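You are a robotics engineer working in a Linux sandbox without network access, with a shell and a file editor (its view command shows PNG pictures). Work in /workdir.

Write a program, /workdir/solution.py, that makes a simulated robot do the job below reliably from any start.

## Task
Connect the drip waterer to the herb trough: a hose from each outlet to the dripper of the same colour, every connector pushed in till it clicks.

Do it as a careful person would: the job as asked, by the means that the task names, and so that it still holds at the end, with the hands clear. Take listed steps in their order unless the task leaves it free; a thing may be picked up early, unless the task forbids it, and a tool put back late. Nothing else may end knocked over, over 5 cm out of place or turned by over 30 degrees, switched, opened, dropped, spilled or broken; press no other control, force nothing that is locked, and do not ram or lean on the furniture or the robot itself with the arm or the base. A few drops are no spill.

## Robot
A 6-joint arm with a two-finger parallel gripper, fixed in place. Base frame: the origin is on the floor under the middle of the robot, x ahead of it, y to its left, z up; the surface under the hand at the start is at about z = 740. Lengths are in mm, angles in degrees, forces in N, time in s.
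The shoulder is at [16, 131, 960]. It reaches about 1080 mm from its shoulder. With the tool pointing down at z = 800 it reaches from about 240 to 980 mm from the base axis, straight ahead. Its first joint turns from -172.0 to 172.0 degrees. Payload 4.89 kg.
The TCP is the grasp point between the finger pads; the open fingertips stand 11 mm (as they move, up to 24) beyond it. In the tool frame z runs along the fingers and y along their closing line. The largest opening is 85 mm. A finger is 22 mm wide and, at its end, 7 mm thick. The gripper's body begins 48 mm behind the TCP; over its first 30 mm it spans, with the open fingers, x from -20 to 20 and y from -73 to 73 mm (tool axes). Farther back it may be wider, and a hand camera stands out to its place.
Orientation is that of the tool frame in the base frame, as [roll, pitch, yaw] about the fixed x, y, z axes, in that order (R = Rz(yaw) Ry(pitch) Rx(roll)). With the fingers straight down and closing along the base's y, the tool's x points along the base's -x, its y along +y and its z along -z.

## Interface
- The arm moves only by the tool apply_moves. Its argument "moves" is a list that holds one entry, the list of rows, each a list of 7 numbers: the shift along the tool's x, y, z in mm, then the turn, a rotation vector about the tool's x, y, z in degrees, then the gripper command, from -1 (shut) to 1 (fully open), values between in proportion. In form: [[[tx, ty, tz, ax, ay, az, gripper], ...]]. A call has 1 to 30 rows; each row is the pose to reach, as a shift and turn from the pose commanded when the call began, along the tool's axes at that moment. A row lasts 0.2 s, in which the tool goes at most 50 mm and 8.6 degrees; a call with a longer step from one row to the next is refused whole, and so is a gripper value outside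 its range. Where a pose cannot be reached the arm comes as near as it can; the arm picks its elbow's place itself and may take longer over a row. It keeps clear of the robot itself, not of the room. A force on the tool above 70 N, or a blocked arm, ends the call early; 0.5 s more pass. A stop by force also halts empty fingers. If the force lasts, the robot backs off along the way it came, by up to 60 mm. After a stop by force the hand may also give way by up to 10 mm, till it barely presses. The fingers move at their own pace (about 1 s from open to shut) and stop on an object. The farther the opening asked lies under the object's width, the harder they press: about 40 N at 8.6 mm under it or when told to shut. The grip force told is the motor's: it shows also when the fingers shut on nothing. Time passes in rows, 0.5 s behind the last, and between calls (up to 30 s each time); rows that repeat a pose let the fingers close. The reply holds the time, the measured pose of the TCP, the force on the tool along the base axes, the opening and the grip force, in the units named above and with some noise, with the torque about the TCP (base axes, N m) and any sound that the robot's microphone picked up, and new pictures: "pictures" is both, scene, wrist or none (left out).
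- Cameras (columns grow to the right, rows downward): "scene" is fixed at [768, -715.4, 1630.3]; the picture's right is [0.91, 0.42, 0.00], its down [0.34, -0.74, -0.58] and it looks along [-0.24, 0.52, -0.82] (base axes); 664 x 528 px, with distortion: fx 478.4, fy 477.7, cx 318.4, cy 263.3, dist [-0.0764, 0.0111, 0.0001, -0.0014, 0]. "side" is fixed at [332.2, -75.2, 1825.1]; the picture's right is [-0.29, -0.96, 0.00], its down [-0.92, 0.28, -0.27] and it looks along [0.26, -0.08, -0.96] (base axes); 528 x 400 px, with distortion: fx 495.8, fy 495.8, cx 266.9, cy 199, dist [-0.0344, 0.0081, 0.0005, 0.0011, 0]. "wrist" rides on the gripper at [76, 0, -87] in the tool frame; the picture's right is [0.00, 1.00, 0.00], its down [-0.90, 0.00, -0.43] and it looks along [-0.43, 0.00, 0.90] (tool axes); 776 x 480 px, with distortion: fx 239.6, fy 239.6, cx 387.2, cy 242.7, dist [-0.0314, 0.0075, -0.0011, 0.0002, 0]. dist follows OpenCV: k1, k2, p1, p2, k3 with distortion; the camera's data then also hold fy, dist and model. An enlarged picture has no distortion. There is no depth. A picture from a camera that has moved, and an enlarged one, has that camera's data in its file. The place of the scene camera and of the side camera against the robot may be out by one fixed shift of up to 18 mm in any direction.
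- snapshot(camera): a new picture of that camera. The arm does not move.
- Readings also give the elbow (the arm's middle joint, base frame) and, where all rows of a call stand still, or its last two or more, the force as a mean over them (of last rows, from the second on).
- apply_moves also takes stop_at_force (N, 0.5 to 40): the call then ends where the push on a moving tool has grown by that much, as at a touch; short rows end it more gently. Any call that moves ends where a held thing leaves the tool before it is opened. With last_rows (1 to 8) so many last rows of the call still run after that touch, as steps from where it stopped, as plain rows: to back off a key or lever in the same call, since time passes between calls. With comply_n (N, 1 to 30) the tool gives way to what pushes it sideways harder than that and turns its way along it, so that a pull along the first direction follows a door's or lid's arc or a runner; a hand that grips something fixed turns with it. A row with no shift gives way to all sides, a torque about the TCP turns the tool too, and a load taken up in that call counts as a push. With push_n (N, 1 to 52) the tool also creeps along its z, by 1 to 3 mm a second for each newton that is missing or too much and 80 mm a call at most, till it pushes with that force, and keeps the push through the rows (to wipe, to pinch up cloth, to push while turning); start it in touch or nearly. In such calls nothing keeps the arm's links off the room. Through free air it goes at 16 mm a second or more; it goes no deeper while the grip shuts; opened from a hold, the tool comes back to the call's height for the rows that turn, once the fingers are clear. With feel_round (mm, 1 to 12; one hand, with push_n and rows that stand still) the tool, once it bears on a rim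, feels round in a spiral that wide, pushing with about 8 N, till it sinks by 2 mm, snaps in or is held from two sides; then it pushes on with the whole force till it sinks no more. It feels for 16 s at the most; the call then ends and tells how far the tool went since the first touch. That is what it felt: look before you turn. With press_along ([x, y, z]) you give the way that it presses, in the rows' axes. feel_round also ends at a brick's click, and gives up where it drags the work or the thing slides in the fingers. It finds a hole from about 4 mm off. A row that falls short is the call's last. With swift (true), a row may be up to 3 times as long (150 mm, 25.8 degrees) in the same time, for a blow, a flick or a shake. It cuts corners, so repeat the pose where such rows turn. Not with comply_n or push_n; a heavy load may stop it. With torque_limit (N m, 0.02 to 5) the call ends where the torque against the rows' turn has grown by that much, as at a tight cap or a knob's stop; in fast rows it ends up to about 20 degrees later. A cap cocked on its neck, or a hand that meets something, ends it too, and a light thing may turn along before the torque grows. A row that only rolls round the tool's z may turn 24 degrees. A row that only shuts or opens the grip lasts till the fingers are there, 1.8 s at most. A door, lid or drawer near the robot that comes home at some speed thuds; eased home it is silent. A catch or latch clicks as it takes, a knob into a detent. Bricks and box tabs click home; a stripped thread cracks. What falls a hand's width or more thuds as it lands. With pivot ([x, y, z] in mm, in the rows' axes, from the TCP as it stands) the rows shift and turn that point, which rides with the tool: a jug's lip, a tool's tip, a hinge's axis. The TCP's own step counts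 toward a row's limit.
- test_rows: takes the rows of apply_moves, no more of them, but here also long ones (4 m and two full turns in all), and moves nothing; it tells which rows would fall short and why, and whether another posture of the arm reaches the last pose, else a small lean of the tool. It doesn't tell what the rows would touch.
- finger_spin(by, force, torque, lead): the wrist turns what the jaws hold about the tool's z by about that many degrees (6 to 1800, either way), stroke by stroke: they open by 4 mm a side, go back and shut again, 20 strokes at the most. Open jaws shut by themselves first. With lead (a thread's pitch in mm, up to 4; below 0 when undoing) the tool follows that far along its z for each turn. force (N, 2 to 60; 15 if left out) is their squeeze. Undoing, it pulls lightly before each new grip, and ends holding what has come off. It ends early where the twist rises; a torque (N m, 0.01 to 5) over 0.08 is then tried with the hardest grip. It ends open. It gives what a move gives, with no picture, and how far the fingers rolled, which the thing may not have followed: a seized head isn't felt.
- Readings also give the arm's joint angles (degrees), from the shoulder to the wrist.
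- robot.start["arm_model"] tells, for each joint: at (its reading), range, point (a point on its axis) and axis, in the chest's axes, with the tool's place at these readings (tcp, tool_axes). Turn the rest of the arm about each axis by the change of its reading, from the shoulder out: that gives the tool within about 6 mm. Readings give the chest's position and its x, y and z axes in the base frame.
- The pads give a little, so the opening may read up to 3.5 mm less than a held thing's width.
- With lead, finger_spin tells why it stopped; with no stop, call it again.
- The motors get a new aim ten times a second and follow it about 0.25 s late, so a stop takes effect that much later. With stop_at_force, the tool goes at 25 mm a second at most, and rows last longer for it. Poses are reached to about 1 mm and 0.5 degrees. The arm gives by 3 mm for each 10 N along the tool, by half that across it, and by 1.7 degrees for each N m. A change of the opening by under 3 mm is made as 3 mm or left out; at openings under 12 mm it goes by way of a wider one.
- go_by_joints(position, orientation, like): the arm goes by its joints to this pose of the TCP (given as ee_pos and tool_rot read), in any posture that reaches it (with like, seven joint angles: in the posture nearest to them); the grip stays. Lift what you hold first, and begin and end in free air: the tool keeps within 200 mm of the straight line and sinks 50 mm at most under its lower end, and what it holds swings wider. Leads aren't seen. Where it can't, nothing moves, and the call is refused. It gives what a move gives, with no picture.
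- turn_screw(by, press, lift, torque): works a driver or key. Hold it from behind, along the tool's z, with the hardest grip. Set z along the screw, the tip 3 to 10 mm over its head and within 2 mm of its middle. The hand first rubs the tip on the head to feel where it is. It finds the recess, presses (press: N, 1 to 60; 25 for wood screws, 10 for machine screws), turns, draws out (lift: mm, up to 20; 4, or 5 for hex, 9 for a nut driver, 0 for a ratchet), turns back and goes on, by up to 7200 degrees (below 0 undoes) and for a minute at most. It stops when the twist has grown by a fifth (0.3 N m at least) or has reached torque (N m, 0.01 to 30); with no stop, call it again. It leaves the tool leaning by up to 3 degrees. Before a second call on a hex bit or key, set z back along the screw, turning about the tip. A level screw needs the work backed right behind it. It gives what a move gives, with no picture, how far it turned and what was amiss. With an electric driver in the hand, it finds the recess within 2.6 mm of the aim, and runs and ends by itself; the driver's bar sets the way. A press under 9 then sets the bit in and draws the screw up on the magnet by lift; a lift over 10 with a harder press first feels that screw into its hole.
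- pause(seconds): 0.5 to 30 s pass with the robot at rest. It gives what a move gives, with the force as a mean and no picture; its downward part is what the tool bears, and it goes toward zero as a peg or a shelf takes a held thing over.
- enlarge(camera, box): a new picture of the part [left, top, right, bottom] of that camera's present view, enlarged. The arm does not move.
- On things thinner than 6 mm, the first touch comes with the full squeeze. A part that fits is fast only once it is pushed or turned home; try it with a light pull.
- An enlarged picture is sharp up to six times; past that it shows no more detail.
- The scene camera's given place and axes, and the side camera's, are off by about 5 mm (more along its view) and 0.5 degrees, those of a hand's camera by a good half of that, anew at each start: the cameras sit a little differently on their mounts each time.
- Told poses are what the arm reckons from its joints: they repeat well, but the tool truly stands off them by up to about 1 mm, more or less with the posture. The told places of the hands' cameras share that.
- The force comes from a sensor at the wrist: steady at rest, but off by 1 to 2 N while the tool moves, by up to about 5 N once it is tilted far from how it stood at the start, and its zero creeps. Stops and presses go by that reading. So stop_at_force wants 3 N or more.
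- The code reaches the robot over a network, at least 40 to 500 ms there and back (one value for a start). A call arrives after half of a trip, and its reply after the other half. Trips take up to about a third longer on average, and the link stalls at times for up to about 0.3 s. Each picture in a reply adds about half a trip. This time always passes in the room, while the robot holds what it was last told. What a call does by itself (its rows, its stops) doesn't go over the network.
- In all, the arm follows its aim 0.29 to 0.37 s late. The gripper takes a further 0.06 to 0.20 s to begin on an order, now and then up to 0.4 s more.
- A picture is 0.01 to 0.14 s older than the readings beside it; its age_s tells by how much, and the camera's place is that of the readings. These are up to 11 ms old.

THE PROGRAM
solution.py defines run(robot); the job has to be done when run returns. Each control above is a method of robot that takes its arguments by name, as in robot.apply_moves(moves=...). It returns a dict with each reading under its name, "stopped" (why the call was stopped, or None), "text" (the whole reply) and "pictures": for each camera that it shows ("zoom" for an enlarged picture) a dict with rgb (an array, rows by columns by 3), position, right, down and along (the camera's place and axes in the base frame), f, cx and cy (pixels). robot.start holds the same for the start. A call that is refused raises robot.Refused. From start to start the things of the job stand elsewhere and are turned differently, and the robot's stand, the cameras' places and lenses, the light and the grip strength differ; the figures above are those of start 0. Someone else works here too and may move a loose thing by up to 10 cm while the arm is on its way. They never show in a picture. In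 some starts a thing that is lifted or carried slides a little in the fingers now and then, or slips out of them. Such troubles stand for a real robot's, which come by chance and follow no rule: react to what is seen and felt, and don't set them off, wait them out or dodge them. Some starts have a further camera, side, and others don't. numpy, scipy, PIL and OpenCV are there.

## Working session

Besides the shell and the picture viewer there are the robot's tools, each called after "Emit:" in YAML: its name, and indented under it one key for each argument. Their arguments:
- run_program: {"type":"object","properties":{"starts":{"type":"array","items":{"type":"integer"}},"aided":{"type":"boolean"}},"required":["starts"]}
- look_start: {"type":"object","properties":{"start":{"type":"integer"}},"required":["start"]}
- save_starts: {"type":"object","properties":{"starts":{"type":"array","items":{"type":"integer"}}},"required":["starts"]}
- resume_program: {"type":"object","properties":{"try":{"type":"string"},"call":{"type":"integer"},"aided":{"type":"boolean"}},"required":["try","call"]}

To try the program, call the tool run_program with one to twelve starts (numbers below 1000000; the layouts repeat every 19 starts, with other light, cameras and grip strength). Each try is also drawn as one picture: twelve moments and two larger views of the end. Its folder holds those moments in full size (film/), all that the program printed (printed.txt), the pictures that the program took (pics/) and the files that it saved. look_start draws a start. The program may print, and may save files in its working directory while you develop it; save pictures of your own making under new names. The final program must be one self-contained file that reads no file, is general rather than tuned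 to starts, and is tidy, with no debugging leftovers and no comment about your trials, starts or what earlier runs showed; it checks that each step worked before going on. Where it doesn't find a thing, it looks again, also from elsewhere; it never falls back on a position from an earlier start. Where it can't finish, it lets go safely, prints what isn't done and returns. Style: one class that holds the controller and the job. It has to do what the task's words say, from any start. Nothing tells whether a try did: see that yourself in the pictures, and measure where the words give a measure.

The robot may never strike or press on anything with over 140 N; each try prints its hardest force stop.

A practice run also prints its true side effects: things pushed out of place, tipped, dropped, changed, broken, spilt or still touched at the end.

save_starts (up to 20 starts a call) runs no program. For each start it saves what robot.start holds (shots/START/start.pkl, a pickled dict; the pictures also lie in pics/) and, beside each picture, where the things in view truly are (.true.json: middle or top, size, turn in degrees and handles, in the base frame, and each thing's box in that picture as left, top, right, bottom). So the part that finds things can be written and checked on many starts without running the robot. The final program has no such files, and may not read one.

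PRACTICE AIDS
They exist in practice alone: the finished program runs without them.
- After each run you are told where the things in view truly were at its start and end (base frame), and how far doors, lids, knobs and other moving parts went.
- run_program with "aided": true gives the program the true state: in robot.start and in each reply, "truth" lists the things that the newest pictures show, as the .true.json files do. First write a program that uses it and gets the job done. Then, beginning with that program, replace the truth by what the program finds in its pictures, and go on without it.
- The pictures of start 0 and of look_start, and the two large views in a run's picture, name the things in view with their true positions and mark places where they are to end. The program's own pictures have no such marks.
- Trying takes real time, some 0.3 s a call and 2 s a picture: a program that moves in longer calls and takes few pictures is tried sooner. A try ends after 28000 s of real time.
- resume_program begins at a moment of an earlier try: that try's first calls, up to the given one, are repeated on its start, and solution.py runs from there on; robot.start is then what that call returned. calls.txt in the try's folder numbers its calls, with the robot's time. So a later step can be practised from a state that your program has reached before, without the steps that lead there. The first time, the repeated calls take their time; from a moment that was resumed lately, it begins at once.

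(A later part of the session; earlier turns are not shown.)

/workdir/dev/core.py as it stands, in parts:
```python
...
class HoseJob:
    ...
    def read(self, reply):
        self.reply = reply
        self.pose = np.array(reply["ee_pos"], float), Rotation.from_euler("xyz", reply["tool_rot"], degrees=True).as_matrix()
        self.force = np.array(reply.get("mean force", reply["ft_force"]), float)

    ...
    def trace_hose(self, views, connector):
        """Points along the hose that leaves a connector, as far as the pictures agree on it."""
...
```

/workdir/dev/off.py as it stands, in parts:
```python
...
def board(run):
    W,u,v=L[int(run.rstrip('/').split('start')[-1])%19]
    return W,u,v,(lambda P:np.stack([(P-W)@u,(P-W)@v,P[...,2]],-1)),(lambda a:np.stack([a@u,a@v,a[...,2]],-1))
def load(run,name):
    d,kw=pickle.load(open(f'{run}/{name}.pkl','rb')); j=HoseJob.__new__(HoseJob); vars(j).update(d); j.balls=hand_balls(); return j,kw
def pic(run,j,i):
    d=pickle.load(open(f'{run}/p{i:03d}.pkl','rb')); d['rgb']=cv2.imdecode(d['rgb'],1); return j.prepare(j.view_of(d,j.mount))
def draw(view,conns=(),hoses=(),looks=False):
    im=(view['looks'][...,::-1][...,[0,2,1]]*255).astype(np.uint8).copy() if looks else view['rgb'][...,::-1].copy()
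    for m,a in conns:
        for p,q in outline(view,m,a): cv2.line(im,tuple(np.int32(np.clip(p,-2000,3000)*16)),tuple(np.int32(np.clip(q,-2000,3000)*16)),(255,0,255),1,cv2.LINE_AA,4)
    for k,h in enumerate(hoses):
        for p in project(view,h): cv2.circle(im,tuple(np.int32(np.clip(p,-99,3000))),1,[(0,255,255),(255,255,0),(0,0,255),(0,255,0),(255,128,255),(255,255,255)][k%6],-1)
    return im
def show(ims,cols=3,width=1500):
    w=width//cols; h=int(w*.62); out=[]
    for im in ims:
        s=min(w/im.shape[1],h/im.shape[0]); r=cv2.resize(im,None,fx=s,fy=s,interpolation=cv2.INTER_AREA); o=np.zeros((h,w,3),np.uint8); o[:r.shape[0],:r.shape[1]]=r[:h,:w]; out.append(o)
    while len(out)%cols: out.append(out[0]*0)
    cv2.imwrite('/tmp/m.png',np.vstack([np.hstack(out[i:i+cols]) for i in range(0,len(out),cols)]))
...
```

Emit:
run_program:
  starts: [0,1,3,6,10,12,16,18,14,15,2,13]
  aided: true

```text
start 0: the program ran to its end; ended at 151 s after 105 calls; force stops 0; side effects: none; picture: runs/008_start0/film.png
truly, at the start (base frame, mm): drip hose middle [630.0, 144.0, 754.0]; hose connector middle [511.0, 161.0, 757.0], turned -88.0 degrees; hose connector middle [513.0, 121.0, 757.0], turned -88.0 degrees; drip hose middle [632.0, 64.0, 754.0]; hose connector middle [514.0, 81.0, 757.0], turned -88.0 degrees; hose connector middle [515.0, 41.0, 757.0], turned -88.0 degrees; drip hose middle [634.0, -16.0, 754.0]; hose connector middle [516.0, 1.0, 757.0], turned -88.0 degrees; hose connector middle [517.0, -39.0, 757.0], turned -88.0 degrees; drip hose middle [647.0, -481.0, 754.0]; hose connector middle [528.0, -464.0, 757.0], turned -88.0 degrees; hose connector middle [530.0, -504.0, 757.0], turned -88.0 degrees; drip hose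 middle [650.0, -571.0, 754.0]; hose connector middle [531.0, -554.0, 757.0], turned -88.0 degrees; hose connector middle [532.0, -594.0, 757.0], turned -88.0 degrees
truly, at the end (base frame, mm): drip hose middle [630.0, 144.0, 754.0]; hose connector middle [511.0, 161.0, 757.0], turned -88.0 degrees; hose connector middle [513.0, 121.0, 757.0], turned -89.0 degrees; drip hose middle [632.0, 64.0, 754.0]; hose connector middle [514.0, 81.0, 757.0], turned -88.0 degrees; hose connector middle [515.0, 42.0, 757.0], turned -89.0 degrees; drip hose middle [412.0, -122.0, 746.0]; hose connector middle [530.0, -122.0, 758.0], turned -96.0 degrees; hose connector middle [524.0, -114.0, 773.0], turned -78.0 degrees; drip hose middle [647.0, -481.0, 754.0]; hose connector middle [528.0, -464.0, 757.0], turned -88.0 degrees; hose connector middle [529.0, -504.0, 757.0], turned -89.0 degrees; drip hose middle [650.0, -571.0, 754.0]; hose connector middle [531.0, -554.0, 757.0], turned -88.0 degrees; hose connector middle [532.0, -594.0, 757.0], turned -89.0 degrees

start 1: the program ran to its end; ended at 150 s after 88 calls; force stops 0; side effects: none; picture: runs/008_start1/film.png
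truly, at the start (base frame, mm): drip hose middle [758.0, -203.0, 754.0]; hose connector middle [691.0, -104.0, 757.0], turned -136.0 degrees; hose connector middle [663.0, -131.0, 757.0], turned -136.0 degrees; drip hose middle [701.0, -258.0, 754.0]; hose connector middle [634.0, -159.0, 757.0], turned -136.0 degrees; hose connector middle [605.0, -187.0, 757.0], turned -136.0 degrees; drip hose middle [643.0, -314.0, 754.0]; hose connector middle [576.0, -214.0, 757.0], turned -136.0 degrees; hose connector middle [547.0, -242.0, 757.0], turned -136.0 degrees; drip hose middle [306.0, -634.0, 754.0]; hose connector middle [239.0, -535.0, 757.0], turned -136.0 degrees; hose connector middle [210.0, -562.0, 757.0], turned -136.0 degrees; drip hose middle [241.0, -696.0, 754.0]; hose connector middle [174.0, -597.0, 757.0], turned -136.0 degrees; hose connector middle [145.0, -624.0, 757.0], turned -136.0 degrees; drip waterer middle [418.0, -404.0, 792.0], turned -136.0 degrees
truly, at the end (base frame, mm): drip hose middle [758.0, -203.0, 754.0]; hose connector middle [692.0, -104.0, 757.0], turned -136.0 degrees; hose connector middle [663.0, -131.0, 757.0], turned -136.0 degrees; drip hose middle [701.0, -258.0, 754.0]; hose connector middle [634.0, -159.0, 757.0], turned -136.0 degrees; hose connector middle [605.0, -187.0, 757.0], turned -136.0 degrees; drip hose middle [471.0, -453.0, 907.0]; hose connector middle [448.0, -377.0, 845.0], turned -91.0 degrees; hose connector middle [482.0, -425.0, 770.0], turned -87.0 degrees; drip hose middle [306.0, -634.0, 754.0]; hose connector middle [239.0, -535.0, 757.0], turned -136.0 degrees; hose connector middle [210.0, -562.0, 757.0], turned -136.0 degrees; drip hose middle [241.0, -696.0, 754.0]; hose connector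 middle [174.0, -597.0, 757.0], turned -136.0 degrees; hose connector middle [145.0, -624.0, 757.0], turned -136.0 degrees; drip waterer middle [419.0, -405.0, 792.0], turned -136.0 degrees

start 3: the program ran to its end; ended at 140 s after 92 calls; force stops 0; side effects: none; picture: runs/008_start3/film.png
truly, at the start (base frame, mm): drip hose middle [800.0, -109.0, 754.0]; hose connector middle [727.0, -14.0, 757.0], turned -133.0 degrees; hose connector middle [700.0, -43.0, 757.0], turned -133.0 degrees; drip hose middle [745.0, -168.0, 754.0]; hose connector middle [673.0, -72.0, 757.0], turned -133.0 degrees; hose connector middle [645.0, -101.0, 757.0], turned -133.0 degrees; drip hose middle [690.0, -226.0, 754.0]; hose connector middle [618.0, -130.0, 757.0], turned -133.0 degrees; hose connector middle [590.0, -160.0, 757.0], turned -133.0 degrees; drip hose middle [372.0, -565.0, 754.0]; hose connector middle [299.0, -469.0, 757.0], turned -133.0 degrees; hose connector middle [272.0, -498.0, 757.0], turned -133.0 degrees; drip hose middle [310.0, -630.0, 754.0]; hose connector middle [238.0, -535.0, 757.0], turned -133.0 degrees; hose connector middle [210.0, -564.0, 757.0], turned -133.0 degrees; drip waterer middle [471.0, -329.0, 792.0], turned -133.0 degrees
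truly, at the end (base frame, mm): drip hose middle [800.0, -109.0, 754.0]; hose connector middle [727.0, -14.0, 757.0], turned -133.0 degrees; hose connector middle [700.0, -43.0, 757.0], turned -133.0 degrees; drip hose middle [745.0, -168.0, 754.0]; hose connector middle [673.0, -72.0, 757.0], turned -133.0 degrees; hose connector middle [645.0, -101.0, 757.0], turned -133.0 degrees; drip hose middle [572.0, -334.0, 914.0]; hose connector middle [583.0, -320.0, 772.0], turned 161.0 degrees; hose connector middle [499.0, -300.0, 844.0], turned 167.0 degrees; drip hose middle [372.0, -565.0, 754.0]; hose connector middle [299.0, -469.0, 757.0], turned -133.0 degrees; hose connector middle [272.0, -498.0, 757.0], turned -133.0 degrees; drip hose middle [310.0, -630.0, 754.0]; hose connector middle [238.0, -535.0, 757.0], turned -133.0 degrees; hose connector middle [210.0, -564.0, 757.0], turned -133.0 degrees; drip waterer middle [471.0, -329.0, 792.0], turned -133.0 degrees

start 6: the program ran to its end; ended at 122 s after 88 calls; force stops 0; side effects: none; picture: runs/008_start6/film.png
truly, at the start (base frame, mm): drip hose middle [611.0, 348.0, 754.0]; hose connector middle [492.0, 362.0, 757.0], turned -87.0 degrees; hose connector middle [494.0, 322.0, 757.0], turned -88.0 degrees; drip hose middle [614.0, 268.0, 754.0]; hose connector middle [495.0, 282.0, 757.0], turned -87.0 degrees; hose connector middle [497.0, 242.0, 757.0], turned -88.0 degrees; drip hose middle [618.0, 188.0, 754.0]; hose connector middle [499.0, 203.0, 757.0], turned -87.0 degrees; hose connector middle [501.0, 163.0, 757.0], turned -88.0 degrees; drip hose middle [638.0, -277.0, 754.0]; hose connector middle [519.0, -262.0, 757.0], turned -87.0 degrees; hose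 connector middle [521.0, -302.0, 757.0], turned -88.0 degrees; drip hose middle [642.0, -367.0, 754.0]; hose connector middle [523.0, -352.0, 757.0], turned -87.0 degrees; hose connector middle [525.0, -392.0, 757.0], turned -88.0 degrees; drip waterer middle [539.0, -41.0, 792.0], turned -88.0 degrees
truly, at the end (base frame, mm): drip hose middle [611.0, 348.0, 754.0]; hose connector middle [492.0, 362.0, 757.0], turned -87.0 degrees; hose connector middle [494.0, 322.0, 757.0], turned -88.0 degrees; drip hose middle [614.0, 268.0, 754.0]; hose connector middle [495.0, 282.0, 757.0], turned -87.0 degrees; hose connector middle [497.0, 242.0, 757.0], turned -88.0 degrees; drip hose middle [583.0, -77.0, 893.0]; hose connector middle [538.0, -2.0, 845.0], turned -147.0 degrees; hose connector middle [592.0, -24.0, 769.0], turned -127.0 degrees; drip hose middle [638.0, -277.0, 754.0]; hose connector middle [519.0, -262.0, 757.0], turned -87.0 degrees; hose connector middle [521.0, -302.0, 757.0], turned -88.0 degrees; drip hose middle [642.0, -367.0, 754.0]; hose connector middle [523.0, -352.0, 757.0], turned -87.0 degrees; hose connector middle [525.0, -392.0, 757.0], turned -88.0 degrees; drip waterer middle [539.0, -41.0, 792.0], turned -88.0 degrees

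start 10: the program ran to its end; ended at 123 s after 87 calls; force stops 0; side effects: none; picture: runs/008_start10/film.png
truly, at the start (base frame, mm): drip hose middle [608.0, 222.0, 754.0]; hose connector middle [490.0, 239.0, 757.0], turned -89.0 degrees; hose connector middle [491.0, 199.0, 757.0], turned -89.0 degrees; drip hose middle [610.0, 142.0, 754.0]; hose connector middle [492.0, 159.0, 757.0], turned -89.0 degrees; hose connector middle [492.0, 119.0, 757.0], turned -89.0 degrees; drip hose middle [612.0, 62.0, 754.0]; hose connector middle [493.0, 79.0, 757.0], turned -89.0 degrees; hose connector middle [494.0, 39.0, 757.0], turned -89.0 degrees; drip hose middle [622.0, -403.0, 754.0]; hose connector middle [504.0, -386.0, 757.0], turned -89.0 degrees; hose connector middle [505.0, -426.0, 757.0], turned -89.0 degrees; drip hose middle [624.0, -493.0, 754.0]; hose connector middle [506.0, -476.0, 757.0], turned -89.0 degrees; hose connector middle [507.0, -516.0, 757.0], turned -89.0 degrees; drip waterer middle [528.0, -165.0, 792.0], turned -89.0 degrees
truly, at the end (base frame, mm): drip hose middle [608.0, 222.0, 754.0]; hose connector middle [490.0, 239.0, 757.0], turned -89.0 degrees; hose connector middle [491.0, 199.0, 757.0], turned -89.0 degrees; drip hose middle [610.0, 142.0, 754.0]; hose connector middle [492.0, 159.0, 757.0], turned -89.0 degrees; hose connector middle [492.0, 119.0, 757.0], turned -89.0 degrees; drip hose middle [586.0, -66.0, 910.0]; hose connector middle [527.0, -125.0, 845.0], turned 16.0 degrees; hose connector middle [566.0, -51.0, 771.0], turned 19.0 degrees; drip hose middle [622.0, -403.0, 754.0]; hose connector middle [504.0, -386.0, 757.0], turned -89.0 degrees; hose connector middle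 [505.0, -426.0, 757.0], turned -89.0 degrees; drip hose middle [624.0, -493.0, 754.0]; hose connector middle [506.0, -476.0, 757.0], turned -89.0 degrees; hose connector middle [507.0, -516.0, 757.0], turned -89.0 degrees

start 12: the program ran to its end; ended at 130 s after 88 calls; force stops 0; side effects: none; picture: runs/008_start12/film.png
truly, at the start (base frame, mm): drip hose middle [645.0, 482.0, 754.0]; hose connector middle [527.0, 500.0, 757.0], turned -89.0 degrees; hose connector middle [527.0, 460.0, 757.0], turned -89.0 degrees; drip hose middle [647.0, 402.0, 754.0]; hose connector middle [528.0, 420.0, 757.0], turned -89.0 degrees; hose connector middle [529.0, 380.0, 757.0], turned -89.0 degrees; drip hose middle [648.0, 322.0, 754.0]; hose connector middle [530.0, 340.0, 757.0], turned -89.0 degrees; hose connector middle [531.0, 300.0, 757.0], turned -89.0 degrees; drip hose middle [658.0, -142.0, 754.0]; hose connector middle [539.0, -125.0, 757.0], turned -89.0 degrees; hose connector middle [540.0, -165.0, 757.0], turned -89.0 degrees; drip hose middle [659.0, -232.0, 754.0]; hose connector middle [541.0, -215.0, 757.0], turned -89.0 degrees; hose connector middle [542.0, -255.0, 757.0], turned -89.0 degrees; drip waterer middle [564.0, 96.0, 792.0], turned -89.0 degrees
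truly, at the end (base frame, mm): drip hose middle [645.0, 482.0, 754.0]; hose connector middle [527.0, 500.0, 757.0], turned -89.0 degrees; hose connector middle [527.0, 460.0, 757.0], turned -89.0 degrees; drip hose middle [647.0, 402.0, 754.0]; hose connector middle [528.0, 420.0, 757.0], turned -89.0 degrees; hose connector middle [529.0, 380.0, 757.0], turned -89.0 degrees; drip hose middle [484.0, 128.0, 908.0]; hose connector middle [502.0, 154.0, 770.0], turned 15.0 degrees; hose connector middle [563.0, 136.0, 845.0], turned 16.0 degrees; drip hose middle [658.0, -142.0, 754.0]; hose connector middle [539.0, -125.0, 757.0], turned -89.0 degrees; hose connector middle [540.0, -165.0, 757.0], turned -89.0 degrees; drip hose middle [659.0, -232.0, 754.0]; hose connector middle [541.0, -215.0, 757.0], turned -89.0 degrees; hose connector middle [542.0, -255.0, 757.0], turned -89.0 degrees; drip waterer middle [564.0, 96.0, 792.0], turned -89.0 degrees

start 16: the program ran to its end; ended at 170 s after 100 calls; force stops 0; side effects: none; picture: runs/008_start16/film.png
truly, at the start (base frame, mm): drip hose middle [821.0, -119.0, 754.0]; hose connector middle [746.0, -25.0, 757.0], turned -131.0 degrees; hose connector middle [720.0, -55.0, 757.0], turned -132.0 degrees; drip hose middle [768.0, -178.0, 754.0]; hose connector middle [693.0, -85.0, 757.0], turned -131.0 degrees; hose connector middle [667.0, -115.0, 757.0], turned -132.0 degrees; drip hose middle [715.0, -238.0, 754.0]; hose connector middle [640.0, -145.0, 757.0], turned -131.0 degrees; hose connector middle [614.0, -175.0, 757.0], turned -132.0 degrees; drip hose middle [407.0, -587.0, 754.0]; hose connector middle [332.0, -493.0, 757.0], turned -131.0 degrees; hose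 connector middle [305.0, -523.0, 757.0], turned -132.0 degrees; drip hose middle [348.0, -654.0, 754.0]; hose connector middle [272.0, -561.0, 757.0], turned -131.0 degrees; hose connector middle [246.0, -591.0, 757.0], turned -132.0 degrees; drip waterer middle [500.0, -348.0, 792.0], turned -131.0 degrees
truly, at the end (base frame, mm): drip hose middle [789.0, -395.0, 900.0]; hose connector middle [714.0, -351.0, 847.0], turned -100.0 degrees; hose connector middle [792.0, -344.0, 770.0], turned -83.0 degrees; drip hose middle [767.0, -180.0, 754.0]; hose connector middle [693.0, -86.0, 757.0], turned -132.0 degrees; hose connector middle [667.0, -116.0, 757.0], turned -133.0 degrees; drip hose middle [714.0, -241.0, 754.0]; hose connector middle [643.0, -147.0, 757.0], turned -132.0 degrees; hose connector middle [614.0, -175.0, 757.0], turned -131.0 degrees; drip hose middle [407.0, -587.0, 754.0]; hose connector middle [332.0, -493.0, 757.0], turned -132.0 degrees; hose connector middle [305.0, -523.0, 757.0], turned -131.0 degrees; drip hose middle [348.0, -654.0, 754.0]; hose connector middle [272.0, -561.0, 757.0], turned -132.0 degrees; hose connector middle [246.0, -591.0, 757.0], turned -131.0 degrees; drip waterer middle [500.0, -348.0, 792.0], turned -132.0 degrees

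start 18: the program ran to its end; ended at 133 s after 94 calls; force stops 0; side effects: none; picture: runs/008_start18/film.png
truly, at the start (base frame, mm): drip hose middle [619.0, 498.0, 754.0]; hose connector middle [500.0, 512.0, 757.0], turned -87.0 degrees; hose connector middle [502.0, 472.0, 757.0], turned -87.0 degrees; drip hose middle [623.0, 418.0, 754.0]; hose connector middle [504.0, 432.0, 757.0], turned -87.0 degrees; hose connector middle [506.0, 392.0, 757.0], turned -87.0 degrees; drip hose middle [627.0, 338.0, 754.0]; hose connector middle [508.0, 352.0, 757.0], turned -87.0 degrees; hose connector middle [510.0, 313.0, 757.0], turned -87.0 degrees; drip hose middle [649.0, -126.0, 754.0]; hose connector middle [530.0, -112.0, 757.0], turned -87.0 degrees; hose connector middle [532.0, -152.0, 757.0], turned -87.0 degrees; drip hose middle [654.0, -216.0, 754.0]; hose connector middle [535.0, -202.0, 757.0], turned -87.0 degrees; hose connector middle [537.0, -242.0, 757.0], turned -87.0 degrees; drip waterer middle [549.0, 109.0, 792.0], turned -87.0 degrees
truly, at the end (base frame, mm): drip hose middle [703.0, 363.0, 914.0]; hose connector middle [689.0, 440.0, 771.0], turned -81.0 degrees; hose connector middle [704.0, 257.0, 849.0], turned -57.0 degrees; drip hose middle [623.0, 418.0, 754.0]; hose connector middle [504.0, 432.0, 757.0], turned -87.0 degrees; hose connector middle [506.0, 392.0, 757.0], turned -87.0 degrees; drip hose middle [627.0, 338.0, 754.0]; hose connector middle [508.0, 352.0, 757.0], turned -87.0 degrees; hose connector middle [510.0, 313.0, 757.0], turned -87.0 degrees; drip hose middle [649.0, -126.0, 754.0]; hose connector middle [530.0, -112.0, 757.0], turned -87.0 degrees; hose connector middle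 [532.0, -152.0, 757.0], turned -87.0 degrees; drip hose middle [654.0, -216.0, 754.0]; hose connector middle [535.0, -202.0, 757.0], turned -87.0 degrees; hose connector middle [537.0, -242.0, 757.0], turned -87.0 degrees; drip waterer middle [549.0, 109.0, 792.0], turned -87.0 degrees

start 14: the program crashed; ended at 86 s after 49 calls; force stops 0; side effects: none; picture: runs/008_start14/film.png
truly, at the start (base frame, mm): drip hose middle [367.0, 609.0, 754.0]; hose connector middle [269.0, 539.0, 757.0], turned -45.0 degrees; hose connector middle [298.0, 511.0, 757.0], turned -45.0 degrees; drip hose middle [424.0, 553.0, 754.0]; hose connector middle [326.0, 483.0, 757.0], turned -45.0 degrees; hose connector middle [355.0, 455.0, 757.0], turned -45.0 degrees; drip hose middle [481.0, 497.0, 754.0]; hose connector middle [383.0, 427.0, 757.0], turned -45.0 degrees; hose connector middle [412.0, 399.0, 757.0], turned -45.0 degrees; drip hose middle [812.0, 171.0, 754.0]; hose connector middle [715.0, 101.0, 757.0], turned -45.0 degrees; hose connector middle [743.0, 73.0, 757.0], turned -45.0 degrees; drip hose middle [876.0, 108.0, 754.0]; hose connector middle [779.0, 37.0, 757.0], turned -45.0 degrees; hose connector middle [807.0, 9.0, 757.0], turned -45.0 degrees; drip waterer middle [579.0, 276.0, 792.0], turned -45.0 degrees
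truly, at the end (base frame, mm): drip hose middle [367.0, 609.0, 754.0]; hose connector middle [269.0, 539.0, 757.0], turned -45.0 degrees; hose connector middle [298.0, 511.0, 757.0], turned -45.0 degrees; drip hose middle [424.0, 553.0, 754.0]; hose connector middle [326.0, 483.0, 757.0], turned -45.0 degrees; hose connector middle [355.0, 455.0, 757.0], turned -45.0 degrees; drip hose middle [481.0, 497.0, 754.0]; hose connector middle [383.0, 427.0, 757.0], turned -45.0 degrees; hose connector middle [412.0, 399.0, 757.0], turned -45.0 degrees; drip hose middle [812.0, 171.0, 754.0]; hose connector middle [715.0, 101.0, 757.0], turned -45.0 degrees; hose connector middle [743.0, 73.0, 757.0], turned -45.0 degrees; drip hose middle [876.0, 108.0, 754.0]; hose connector middle [779.0, 37.0, 757.0], turned -45.0 degrees; hose connector middle [807.0, 9.0, 757.0], turned -45.0 degrees
Traceback (most recent call last):
  File "solution.py", line 765, in run
    held=job.take((m,a),grip); ed=lambda h:(h[0]+TIP*h[1],np.degrees(np.arctan2(h[1][0],h[1][2])).round(1))
  File "solution.py", line 650, in take
    raise RuntimeError("the fingers missed the connector")
RuntimeError: the fingers missed the connector

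start 15: the program ran to its end; ended at 157 s after 94 calls; force stops 0; side effects: none; picture: runs/008_start15/film.png
truly, at the start (base frame, mm): drip hose middle [715.0, 184.0, 754.0]; hose connector middle [598.0, 211.0, 757.0], turned -93.0 degrees; hose connector middle [596.0, 171.0, 757.0], turned -93.0 degrees; drip hose middle [710.0, 104.0, 754.0]; hose connector middle [594.0, 131.0, 757.0], turned -93.0 degrees; hose connector middle [591.0, 91.0, 757.0], turned -93.0 degrees; drip hose middle [706.0, 25.0, 754.0]; hose connector middle [589.0, 51.0, 757.0], turned -93.0 degrees; hose connector middle [587.0, 12.0, 757.0], turned -93.0 degrees; drip hose middle [679.0, -440.0, 754.0]; hose connector middle [562.0, -413.0, 757.0], turned -93.0 degrees; hose connector middle [560.0, -453.0, 757.0], turned -93.0 degrees; drip hose middle [674.0, -529.0, 754.0]; hose connector middle [557.0, -503.0, 757.0], turned -93.0 degrees; hose connector middle [554.0, -543.0, 757.0], turned -93.0 degrees; drip waterer middle [604.0, -195.0, 792.0], turned -93.0 degrees
truly, at the end (base frame, mm): drip hose middle [827.0, 26.0, 891.0]; hose connector middle [768.0, 117.0, 769.0], turned -149.0 degrees; hose connector middle [774.0, -65.0, 849.0], turned -123.0 degrees; drip hose middle [711.0, 102.0, 754.0]; hose connector middle [594.0, 131.0, 757.0], turned -95.0 degrees; hose connector middle [591.0, 91.0, 757.0], turned -94.0 degrees; drip hose middle [706.0, 25.0, 754.0]; hose connector middle [589.0, 51.0, 757.0], turned -93.0 degrees; hose connector middle [587.0, 12.0, 757.0], turned -93.0 degrees; drip hose middle [679.0, -440.0, 754.0]; hose connector middle [562.0, -413.0, 757.0], turned -93.0 degrees; hose connector middle [560.0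, -453.0, 757.0], turned -93.0 degrees; drip hose middle [674.0, -529.0, 754.0]; hose connector middle [557.0, -503.0, 757.0], turned -93.0 degrees; hose connector middle [554.0, -543.0, 757.0], turned -93.0 degrees

start 2: the program ran to its end; ended at 138 s after 78 calls; force stops 0; side effects: none; picture: runs/008_start2/film.png
truly, at the start (base frame, mm): drip hose middle [672.0, -464.0, 754.0]; hose connector middle [608.0, -362.0, 757.0], turned -139.0 degrees; hose connector middle [578.0, -388.0, 757.0], turned -139.0 degrees; drip hose middle [611.0, -517.0, 754.0]; hose connector middle [548.0, -415.0, 757.0], turned -139.0 degrees; hose connector middle [518.0, -441.0, 757.0], turned -139.0 degrees; drip hose middle [551.0, -569.0, 754.0]; hose connector middle [488.0, -467.0, 757.0], turned -139.0 degrees; hose connector middle [458.0, -494.0, 757.0], turned -139.0 degrees; drip hose middle [202.0, -877.0, 754.0]; hose connector middle [139.0, -775.0, 757.0], turned -139.0 degrees; hose connector middle [109.0, -801.0, 757.0], turned -139.0 degrees; drip hose middle [135.0, -936.0, 754.0]; hose connector middle [72.0, -834.0, 757.0], turned -139.0 degrees; hose connector middle [42.0, -861.0, 757.0], turned -139.0 degrees; drip waterer middle [324.0, -651.0, 792.0], turned -139.0 degrees
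truly, at the end (base frame, mm): drip hose middle [672.0, -464.0, 754.0]; hose connector middle [608.0, -362.0, 757.0], turned -139.0 degrees; hose connector middle [578.0, -388.0, 757.0], turned -139.0 degrees; drip hose middle [611.0, -517.0, 754.0]; hose connector middle [548.0, -415.0, 757.0], turned -139.0 degrees; hose connector middle [518.0, -441.0, 757.0], turned -139.0 degrees; drip hose middle [551.0, -569.0, 754.0]; hose connector middle [488.0, -467.0, 757.0], turned -139.0 degrees; hose connector middle [458.0, -494.0, 757.0], turned -139.0 degrees; drip hose middle [300.0, -775.0, 911.0]; hose connector middle [264.0, -704.0, 845.0], turned -77.0 degrees; hose connector middle [280.0, -773.0, 771.0], turned -71.0 degrees; drip hose middle [135.0, -936.0, 754.0]; hose connector middle [72.0, -834.0, 757.0], turned -138.0 degrees; hose connector middle [42.0, -861.0, 757.0], turned -139.0 degrees; drip waterer middle [324.0, -651.0, 792.0], turned -139.0 degrees

start 13: the program ran to its end; ended at 155 s after 89 calls; force stops 0; side effects: none; picture: runs/008_start13/film.png
truly, at the start (base frame, mm): drip hose middle [745.0, 153.0, 754.0]; hose connector middle [626.0, 164.0, 757.0], turned -86.0 degrees; hose connector middle [629.0, 124.0, 757.0], turned -86.0 degrees; drip hose middle [751.0, 74.0, 754.0]; hose connector middle [632.0, 84.0, 757.0], turned -86.0 degrees; hose connector middle [635.0, 44.0, 757.0], turned -86.0 degrees; drip hose middle [757.0, -6.0, 754.0]; hose connector middle [638.0, 5.0, 757.0], turned -86.0 degrees; hose connector middle [641.0, -35.0, 757.0], turned -86.0 degrees; drip hose middle [794.0, -470.0, 754.0]; hose connector middle [674.0, -459.0, 757.0], turned -86.0 degrees; hose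 connector middle [677.0, -499.0, 757.0], turned -86.0 degrees; drip hose middle [801.0, -560.0, 754.0]; hose connector middle [681.0, -549.0, 757.0], turned -86.0 degrees; hose connector middle [684.0, -589.0, 757.0], turned -86.0 degrees; drip waterer middle [687.0, -237.0, 792.0], turned -86.0 degrees
truly, at the end (base frame, mm): drip hose middle [745.0, 153.0, 754.0]; hose connector middle [626.0, 164.0, 757.0], turned -85.0 degrees; hose connector middle [629.0, 124.0, 757.0], turned -86.0 degrees; drip hose middle [751.0, 74.0, 754.0]; hose connector middle [632.0, 84.0, 757.0], turned -85.0 degrees; hose connector middle [635.0, 44.0, 757.0], turned -86.0 degrees; drip hose middle [757.0, -6.0, 754.0]; hose connector middle [638.0, 5.0, 757.0], turned -85.0 degrees; hose connector middle [641.0, -35.0, 757.0], turned -86.0 degrees; drip hose middle [726.0, -241.0, 901.0]; hose connector middle [744.0, -278.0, 770.0], turned -54.0 degrees; hose connector middle [693.0, -317.0, 845.0], turned -25.0 degrees; drip hose middle [801.0, -560.0, 754.0]; hose connector middle [681.0, -549.0, 757.0], turned -85.0 degrees; hose connector middle [684.0, -589.0, 757.0], turned -86.0 degrees; drip waterer middle [687.0, -237.0, 792.0], turned -86.0 degrees
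```

```bash
cd /workdir; for s in 0 1 3 6 10 12 16 18 14 15 2 13; do echo "== $s"; grep -v "^   #\|^hose" runs/008_start$s/log.txt | sed 's/array//g; s/np.float64//g' | cut -c1-170; grep -c "^   #" runs/008_start$s/log.txt; done; grep "^   #" runs/008_start0/log.txt | cut -c1-95,118-230 | head -30; grep -A7 inserted runs/008_start18/log.txt | cut -c1-90
```

```text
== 0
variant (204, 0, 40, 45, 1)
plan cpu 0.531793244000001 lean 45.000000029311494 heading 45.017801027172816
h0 guess (([13.9,  0.6, 39. ]), (45.0)) fit (([15. ,  0.9, 35.6]), (49.5)) 0.8181818181818182 truth [-3.8 -0.2 24.1] 90
h1 guess (([13.9,  0.6, 39. ]), (45.0)) fit (([16.2, -0.4, 27. ]), (44.7)) 0.7727272727272727 truth [-4.4 -0.2 24.2] 1
inserted False
30
== 1
variant (244, 0, 40, 45, 1)
plan cpu 0.43988651399999945 lean 39.999999999299206 heading 45.02907119322038
h0 guess (([10.3,  0.6, 40.9]), (40.0)) fit (([ 8.7,  0.3, 42.7]), (41.2)) 0.8636363636363636 truth [-4.8 -0.1 24.6] 90
h1 guess (([10.3,  0.6, 40.9]), (40.0)) fit (([ 8.8,  0.5, 38.9]), (41.8)) 0.8636363636363636 truth [-4.7  0.6 25.1] 1
inserted True
B 0.68 0.95 [ 58.1  31.6 773.1] [-20.  33. -92.] 23.0
13
== 3
variant (204, 0, 40, -60, 0)
plan cpu 0.47307955199999974 lean 45.000000001273726 heading -60.006267517797504
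h0 guess (([13.2,  0.4, 40.4]), (45.0)) fit (([11.7, -0.5, 43.2]), (47.0)) 0.8181818181818182 truth [-2.   0.4 27.2] 90
h1 guess (([13.2,  0.4, 40.4]), (45.0)) fit (([12. , -0.3, 39.7]), (45.3)) 0.9090909090909091 truth [-1.6 -0.6 26.1] 1
inserted True
17
== 6
variant (244, 0, 40, -60, 0)
plan cpu 0.527323827 lean 40.00000002466746 heading -59.95687108929966
h0 guess (([10.4, -0.3, 41. ]), (40.0)) fit (([ 6.1, -0.4, 46.4]), (38.5)) 0.9090909090909091 truth [-4.5  0.6 25.8] 90
h1 guess (([10.4, -0.3, 41. ]), (40.0)) fit (([ 9. ,  0.5, 40.7]), (44.0)) 0.9090909090909091 truth [-3.8 -0.5 24.8] 3
inserted True
13
== 10
variant (244, 0, 40, 105, -1)
plan cpu 0.6009699550000001 lean 40.000000024268665 heading 104.98390042694265
h0 guess (([10.6,  0.2, 39.8]), (40.1)) fit (([ 9.3,  0.7, 43. ]), (42.3)) 0.9090909090909091 truth [-3.9  0.  24.2] 90
h1 guess (([10.6,  0.2, 39.8]), (40.1)) fit (([ 7.4,  0.4, 42.9]), (42.5)) 0.8181818181818182 truth [-3.8  0.4 23.7] 1
inserted True
B 0.74 0.72 [ 41.2 111.9 772.8] [-38.   9. -92.] 23.0
12
== 12
variant (204, 0, 40, 105, -1)
plan cpu 0.4489818569999997 lean 40.0000000242018 heading 104.9958444606025
h0 guess (([ 9.5, -0.4, 41.4]), (40.2)) fit (([ 7.7, -0.4, 43.8]), (42.8)) 0.8636363636363636 truth [-5.1 -0.2 24.6] 90
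h1 guess (([ 9.5, -0.4, 41.4]), (40.2)) fit (([ 9.9,  0.2, 37.8]), (40.7)) 0.9090909090909091 truth [-4.3  0.7 24.7] 1
inserted True
12
== 16
variant (404, 1, 140, 45, 0)
plan cpu 0.3156444770000011 lean 50.00000000295566 heading 30.02117842454227
h0 guess (([15.5,  0.7, 38.7]), (49.9)) fit (([14.9, -1.2, 39.2]), (51.5)) 0.8181818181818182 truth [-1.5  0.1 25.2] 90
h1 guess (([15.5,  0.7, 38.7]), (49.9)) fit (([17.5, -1.3, 35.1]), (63.7)) 0.8181818181818182 truth [-1.4 -0.6 24.6] 4
inserted True
B 0.84 0.81 [216.6 195.7 772. ] [-35.  29. -89.] 27.0
25
== 18
variant (364, 1, 140, 45, 0)
plan cpu 0.3130111959999997 lean 40.000000024583386 heading 29.933087005933906
h0 guess (([10.4,  0.1, 40.5]), (39.9)) fit (([14.6,  0.5, 39. ]), (58.5)) 0.8636363636363636 truth [-3.5 -0.3 24.3] 90
h1 guess (([10.4,  0.1, 40.5]), (39.9)) fit (([ 7.5,  0.2, 42.8]), (41.4)) 0.7272727272727273 truth [-3.4 -0.7 24.4] 1
inserted True
B 0.68 0.74 [154.9 324.1 774.4] [ 11.  29. -95.] 18.0
19
== 14
variant (404, 1, 140, -90, 0)
plan cpu 0.4860118590000013 lean 40.00000003355926 heading -29.962677071782736
2
== 15
variant (364, 1, 140, -90, 0)
plan cpu 0.4165503150000003 lean 40.00000002209058 heading -29.981859907978404
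h0 guess (([10.5,  0. , 40.2]), (39.8)) fit (([ 9.6, -0.3, 39.9]), (39.7)) 0.9545454545454546 truth [-6.   0.3 23.2] 90
h1 guess (([10.5,  0. , 40.2]), (39.8)) fit (([ 8. , -0.7, 37.9]), (40.9)) 0.8636363636363636 truth [-6.4  0.2 23.4] 1
inserted True
B 0.6 0.77 [  8.1 288.8 821.1] [-99.   5. -12.] 83.0
20
== 2
variant (-221, 0, -80, 60, 0)
plan cpu 0.2386556990000006 lean 69.99999999574469 heading 59.93868936408754
h0 guess (([22.4,  0.2, 27.6]), (69.7)) fit (([21.9,  0.4, 29.6]), (70.5)) 0.7727272727272727 truth [ 2.2 -0.3 22.4] 90
h1 guess (([22.4,  0.2, 27.6]), (69.7)) fit (([21.3,  0.1, 29.8]), (70.9)) 0.8181818181818182 truth [ 2.4 -0.2 22.5] 1
inserted True
B 0.74 0.74 [  63.  -113.6  774.4] [-24.  -2. -97.] 14.0
15
== 13
variant (-261, 0, -80, 60, 0)
plan cpu 0.24836741999999923 lean 75.00000005692978 heading 60.210083626769375
h0 guess (([21.6, -0. , 30.6]), (75.0)) fit (([16.4,  0.2, 35.4]), (66.9)) 0.9545454545454546 truth [ 1.6  0.7 22.4] 90
h1 guess (([21.6, -0. , 30.6]), (75.0)) fit (([21. ,  0.1, 30.6]), (69.3)) 0.8636363636363636 truth [ 1.6 -0.4 23.2] 0
inserted True
22
   #55 t87.9 p [ 538.5 -215.   875.8] F [2.83, 1.62, 2.49] w 14.0 q [ -59   17    0  122  124  
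   #56 t88.8 p [ 538.6 -215.1  873.1] F [2.2, 1.9, 2.2] w 14.0 q [ -59   17    0  122  124   47
   #57 t90.1 p [ 538.8 -215.1  870.7] F [2.78, 1.66, 2.47] w 14.0 q [ -59   17    0  122  125  
   #58 t91.5 p [ 538.6 -215.4  870.1] F [1.76, 2.31, 8.47] w 14.0 q [ -59   17    0  122  124  
   #59 t92.8 p [ 538.5 -215.6  869.9] F [0.72, 3.11, 14.52] w 14.0 q [ -59   18    0  122  124 
   #60 t94.1 p [ 538.3 -215.8  869.8] F [0.57, 4.03, 20.77] w 14.0 q [ -59   18    0  122  124 
   #61 t95.5 p [ 538.3 -216.   869.8] F [0.12, 4.91, 26.85] w 14.0 q [ -59   18    0  122  124 
   #62 t96.8 p [ 538.  -216.5  869.4] F [-0.31, 3.28, 31.86] w 14.0 q [ -60   18    0  122  124
   #63 t98.3 p [ 538.3 -216.1  869.7] F [2.9, 1.3, 14.2] w 14.0 q [ -59   18    0  122  125   4
   #64 t99.6 p [ 538.2 -216.2  869.6] F [1.81, 1.57, 19.75] w 14.0 q [ -59   18    0  122  124 
   #65 t100.9 p [ 538.  -216.4  869.5] F [1.59, 2.55, 25.8] w 14.0 q [ -59   18    0  122  124 
   #66 t102.2 p [ 538.1 -216.5  869.4] F [-1.03, 2.67, 32.09] w 14.0 q [ -60   18    0  122  12
   #67 t103.8 p [ 538.6 -215.8  869.8] F [-1.0, -1.9, 14.2] w 14.0 q [ -59   17    0  122  125 
   #68 t105.1 p [ 538.8 -215.5  869.5] F [-3.09, 0.38, 19.33] w 14.0 q [ -59   18    0  122  12
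   #69 t106.4 p [ 538.6 -215.6  869.4] F [-2.21, 1.83, 25.51] w 14.0 q [ -59   18    0  122  12
   #70 t107.7 p [ 538.7 -215.8  869.1] F [-1.93, 2.81, 31.67] w 14.0 q [ -59   18    0  122  12
   #71 t109.3 p [ 538.3 -216.1  869.1] F [5.3, 4.5, 14.7] w 14.0 q [ -59   18    0  122  124   
   #72 t110.6 p [ 537.6 -216.7  868.8] F [3.69, 4.71, 20.44] w 14.0 q [ -60   18    0  122  124
   #73 t111.9 p [ 537.1 -218.1  868.5] F [1.08, 2.94, 26.81] w 14.0 q [ -60   18    0  122  124
   #74 t113.3 p [ 536.3 -219.   867.8] F [-0.2, 2.19, 30.12] w 14.0 q [ -60   18    0  122  124
   #75 t114.6 p [ 535.5 -219.6  866.2] F [-3.39, -0.41, 31.21] w 14.0 q [ -60   18    0  122  1
   #76 t116.3 p [ 540.6 -213.8  866.4] F [0.3, -0.6, 8.0] w 13.6 q [ -59   18    0  122  126   
   #77 t117.6 p [ 540.5 -213.8  866.3] F [-0.27, 0.12, 13.32] w 14.0 q [ -59   18    0  122  12
   #78 t119.0 p [ 540.5 -213.9  866.2] F [-1.02, 1.24, 19.34] w 13.6 q [ -59   18    0  122  12
   #79 t120.4 p [ 540.6 -214.   866. ] F [-1.15, 2.65, 25.3] w 14.0 q [ -59   18    0  122  125
   #80 t121.7 p [ 540.8 -214.   866.1] F [-1.36, 4.41, 30.82] w 14.0 q [ -59   18    0  122  12
   #81 t123.5 p [ 536.  -218.8  865.6] F [3.8, 0.0, 3.8] w 14.0 q [ -59   18    0  122  125   4
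   #82 t124.6 p [ 536.2 -219.1  865.3] F [3.3, 0.3, 3.4] w 14.0 q [ -59   18    0  122  125   4
   #83 t126.5 p [ 536.2 -219.2  865.3] F [2.81, 0.92, 3.18] w 29.6 q [ -59   18    0  122  125 
   #84 t128.4 p [ 501.5 -255.1  914.2] F [2.4, 1.0, 2.7] w 29.6 q [ -65   12    0  119  111   4
inserted True
   #65 t100.5 p [688.1 247.2 862.6] F [1.63, -1.58, 3.4] w 14.1 q [  3  31   0 118 186  71
   #66 t101.8 p [688.2 247.3 862.7] F [1.14, -1.83, -0.32] w 14.1 q [  3  31   0 117 185  
   #67 t103.1 p [688.3 247.3 862.8] F [0.3, -2.42, -4.2] w 14.1 q [  3  31   0 117 185  72
   #68 t104.4 p [688.5 247.3 863.5] F [-0.61, -2.92, -7.12] w 14.1 q [  3  31   0 117 184 
   #69 t105.7 p [688.5 247.5 865.5] F [-0.93, -3.23, -7.44] w 13.5 q [  3  31   0 117 184 
   #70 t107.0 p [688.2 247.4 865.4] F [-2.76, -3.31, 2.7] w 13.5 q [  3  31   0 117 185  7
   #71 t108.1 p [688.3 247.4 865.4] F [0.4, -1.8, 0.1] w 13.5 q [  3  31   0 117 185  71 -
```

```bash
cd /workdir; cat > /tmp/a.py <<'E'
exec(open('/workdir/dev/off.py').read())
ims=[]
for s in (0,1,3,6,10,12,16,18,15,2,13):
    run=f'runs/008_start{s}'; W,u,v,bo,bd=board(run); j,kw=load(run,'sv1'); wide=[pic(run,j,i) for i in kw['wide']]
    h=j.trace_hose(wide,(kw['S']+12*Z,-Z)); im=draw(wide[0],(),[h]); cv2.putText(im,str(s),(10,40),0,1.2,(255,255,255),2); ims.append(im)
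    print(s,len(h)*6-6,'apex',bo(h[h[:,2].argmax()]).round(),'end',bo(h[-1]).round())
show(ims,4,1600)
E
python /tmp/a.py
```

```text
0 6 apex [ -0.  41. 874.] end [ -0.  41. 874.]
1 408 apex [106. -17. 981.] end [ 62.  24. 790.]
3 408 apex [118.  71. 991.] end [ 80.  81. 791.]
6 84 apex [ 32.  -4. 927.] end [ 32.  -4. 927.]
10 408 apex [ 94. 121. 988.] end [ 48. 111. 792.]
12 408 apex [-121.   22.  979.] end [-68.  52. 789.]
16 408 apex [298. 155. 964.] end [225. 187. 786.]
18 408 apex [175. 273. 989.] end [156. 316. 792.]
15 408 apex [255. 242. 948.] end [155. 311. 785.]
2 402 apex [ 116. -102.  984.] end [  70. -113.  792.]
13 432 apex [ 62.  39. 963.] end [ 50. -18. 768.]
```

View /tmp/m.png

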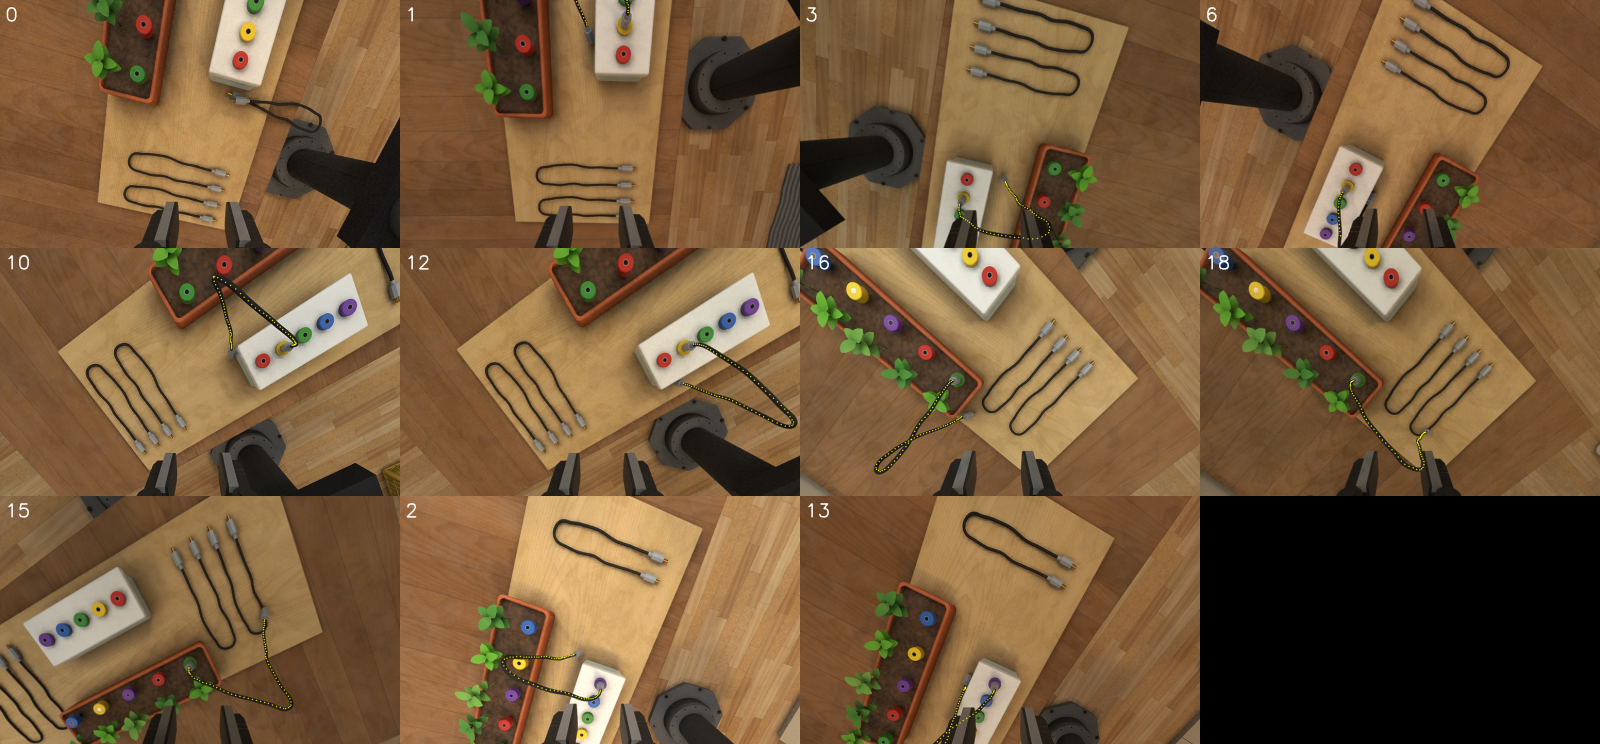

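```bash
cd /workdir; cat > /tmp/a.py <<'E'
exec(open('/workdir/dev/off.py').read())
ims=[]
for s,n in ((1,'h0'),(1,'h1'),(16,'h0'),(16,'h1'),(13,'h0'),(13,'h1')):
    run=f'runs/008_start{s}'; j,kw=load(run,n); c=pic(run,j,kw['pic']); ims.append(np.clip(255*(c['rgb'][:,258:518,::-1]/255.)**.75,0,255).astype(np.uint8)); print(c['f'])
cv2.imwrite('/tmp/m.png',cv2.resize(np.hstack(ims),None,fx=1.15,fy=1.15,interpolation=cv2.INTER_CUBIC))
E
python /tmp/a.py; grep "^   #" runs/008_start14/log.txt | cut -c1-260; for s in 1 3 6 10 12 16 18 15 2 13; do echo -n "$s: "; grep "^   #" runs/008_start$s/log.txt | sed 's/.*p \[\([^]]*\)\] F \[\([^]]*\)\].*\] \(\[.*\]\)$/\1 \2 \3/' | awk '{printf "%s/%.0f%s ", $3, $6, ($0~/snap/?"*":"")}'; echo; done
```

```text
1308.3
1308.3
1299.2
1299.2
1299.9
1299.9
   #42 t65.8 p [  72.1  459.3 1094.6] F [-0.7, 1.4, -2.8] w 85.3 q [  87  -10    0  118  127  121 -148] ["out of reach, approached as far as the arm can: row 9 (row 9: the arm would meet the robot's body; short by 23.0 mm and 2.0 degrees)"]
   #46 t76.9 p [ 296.9  620.3 1057.1] F [1.4, -1.6, 3.6] w 29.9 q [ 57  63   0   4  25  89 -13] ['out of reach, approached as far as the arm can: row 23 (row 23: joint 3 at its end (1 is at the shoulder); short by 10.0 mm and 8.0 degrees)']
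1: 876.3/-1 873.2/-0 871.1/-1 870.1/2 868.5/5 866.6/5 865.8/8 864.9/13 864.2/16 860./13* 860./-0 860./-0 913.1/-1 
3: 876.4/1 873.4/1 872.9/5 872.8/10 875.8/1 875.9/1 873.1/1 871.6/3 870.2/6 868.4/7 867.7/11 867./14 866.1/18 861.9/14* 861.8/2 861.9/2 910.8/1 
6: 876.9/-1 873.7/-2 871.4/-1 870.2/2 869.1/5 867.1/5 866.4/9 865.7/12 864.8/16 861./11* 861./0 861./-0 914.2/-1 
10: 874.6/0 871.5/1 869.8/3 868.9/5 866.6/7 865.9/9 865./14 864.2/18 860.2/13* 860.2/1 860.1/1 913.7/1 
12: 876.4/-0 873.3/-0 871./-0 869.8/3 868.3/6 866.4/7 865.7/12 864.5/17 860.5/10* 860.6/1 860.5/0 914.1/-0 
16: 876.1/-2 872.9/-2 872.2/1 872.1/6 872./10 876.1/-2 876./-2 872.6/-2 872.1/1 871.9/6 876.1/-2 876.3/-2 873.2/-2 871.7/0 870.4/3 869.3/5 867.3/6 866.7/8 866.2/12 865.6/14 864.6/18 860.7/14* 860.6/-0 860.6/-2 904.5/-2 
18: 876.6/2 873.3/2 872.6/5 871.7/8 869.3/8 868.8/11 868./14 867.5/16 866.9/20 862.6/16* 862.6/3 862.7/-0 862.8/-4 863.5/-7 865.5/-7 865.4/3 865.4/0 865.4/2 918.2/2 
15: 877.4/-0 874.4/0 872.2/0 870.6/2 869.4/5 868.7/6 866.6/6 866./9 865.5/12 865./16 860.4/13* 860.4/1 860.4/-2 860.5/-6 861.2/-9 863.2/-9 863.1/0 863.2/-5 863.2/-1 915.9/-1 
2: 866.2/-4 865.4/3 865.4/7 866.4/-4 866.4/-5 864.1/-2 862.8/2 860.7/2 859.9/7 859./11 858.2/14 854.3/9* 854.4/2 854.4/-4 876.2/-4 
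13: 866.8/-0 863.6/-0 862.7/4 862.6/11 866.4/-0 866.5/-0 863.6/0 862.7/3 862.6/9 866.7/-0 866.6/-0 863.6/-0 861.9/2 860.4/4 859.5/7 857.5/8 856.5/13 855.6/17 852./11* 852./1 852./0 869.7/0 
```

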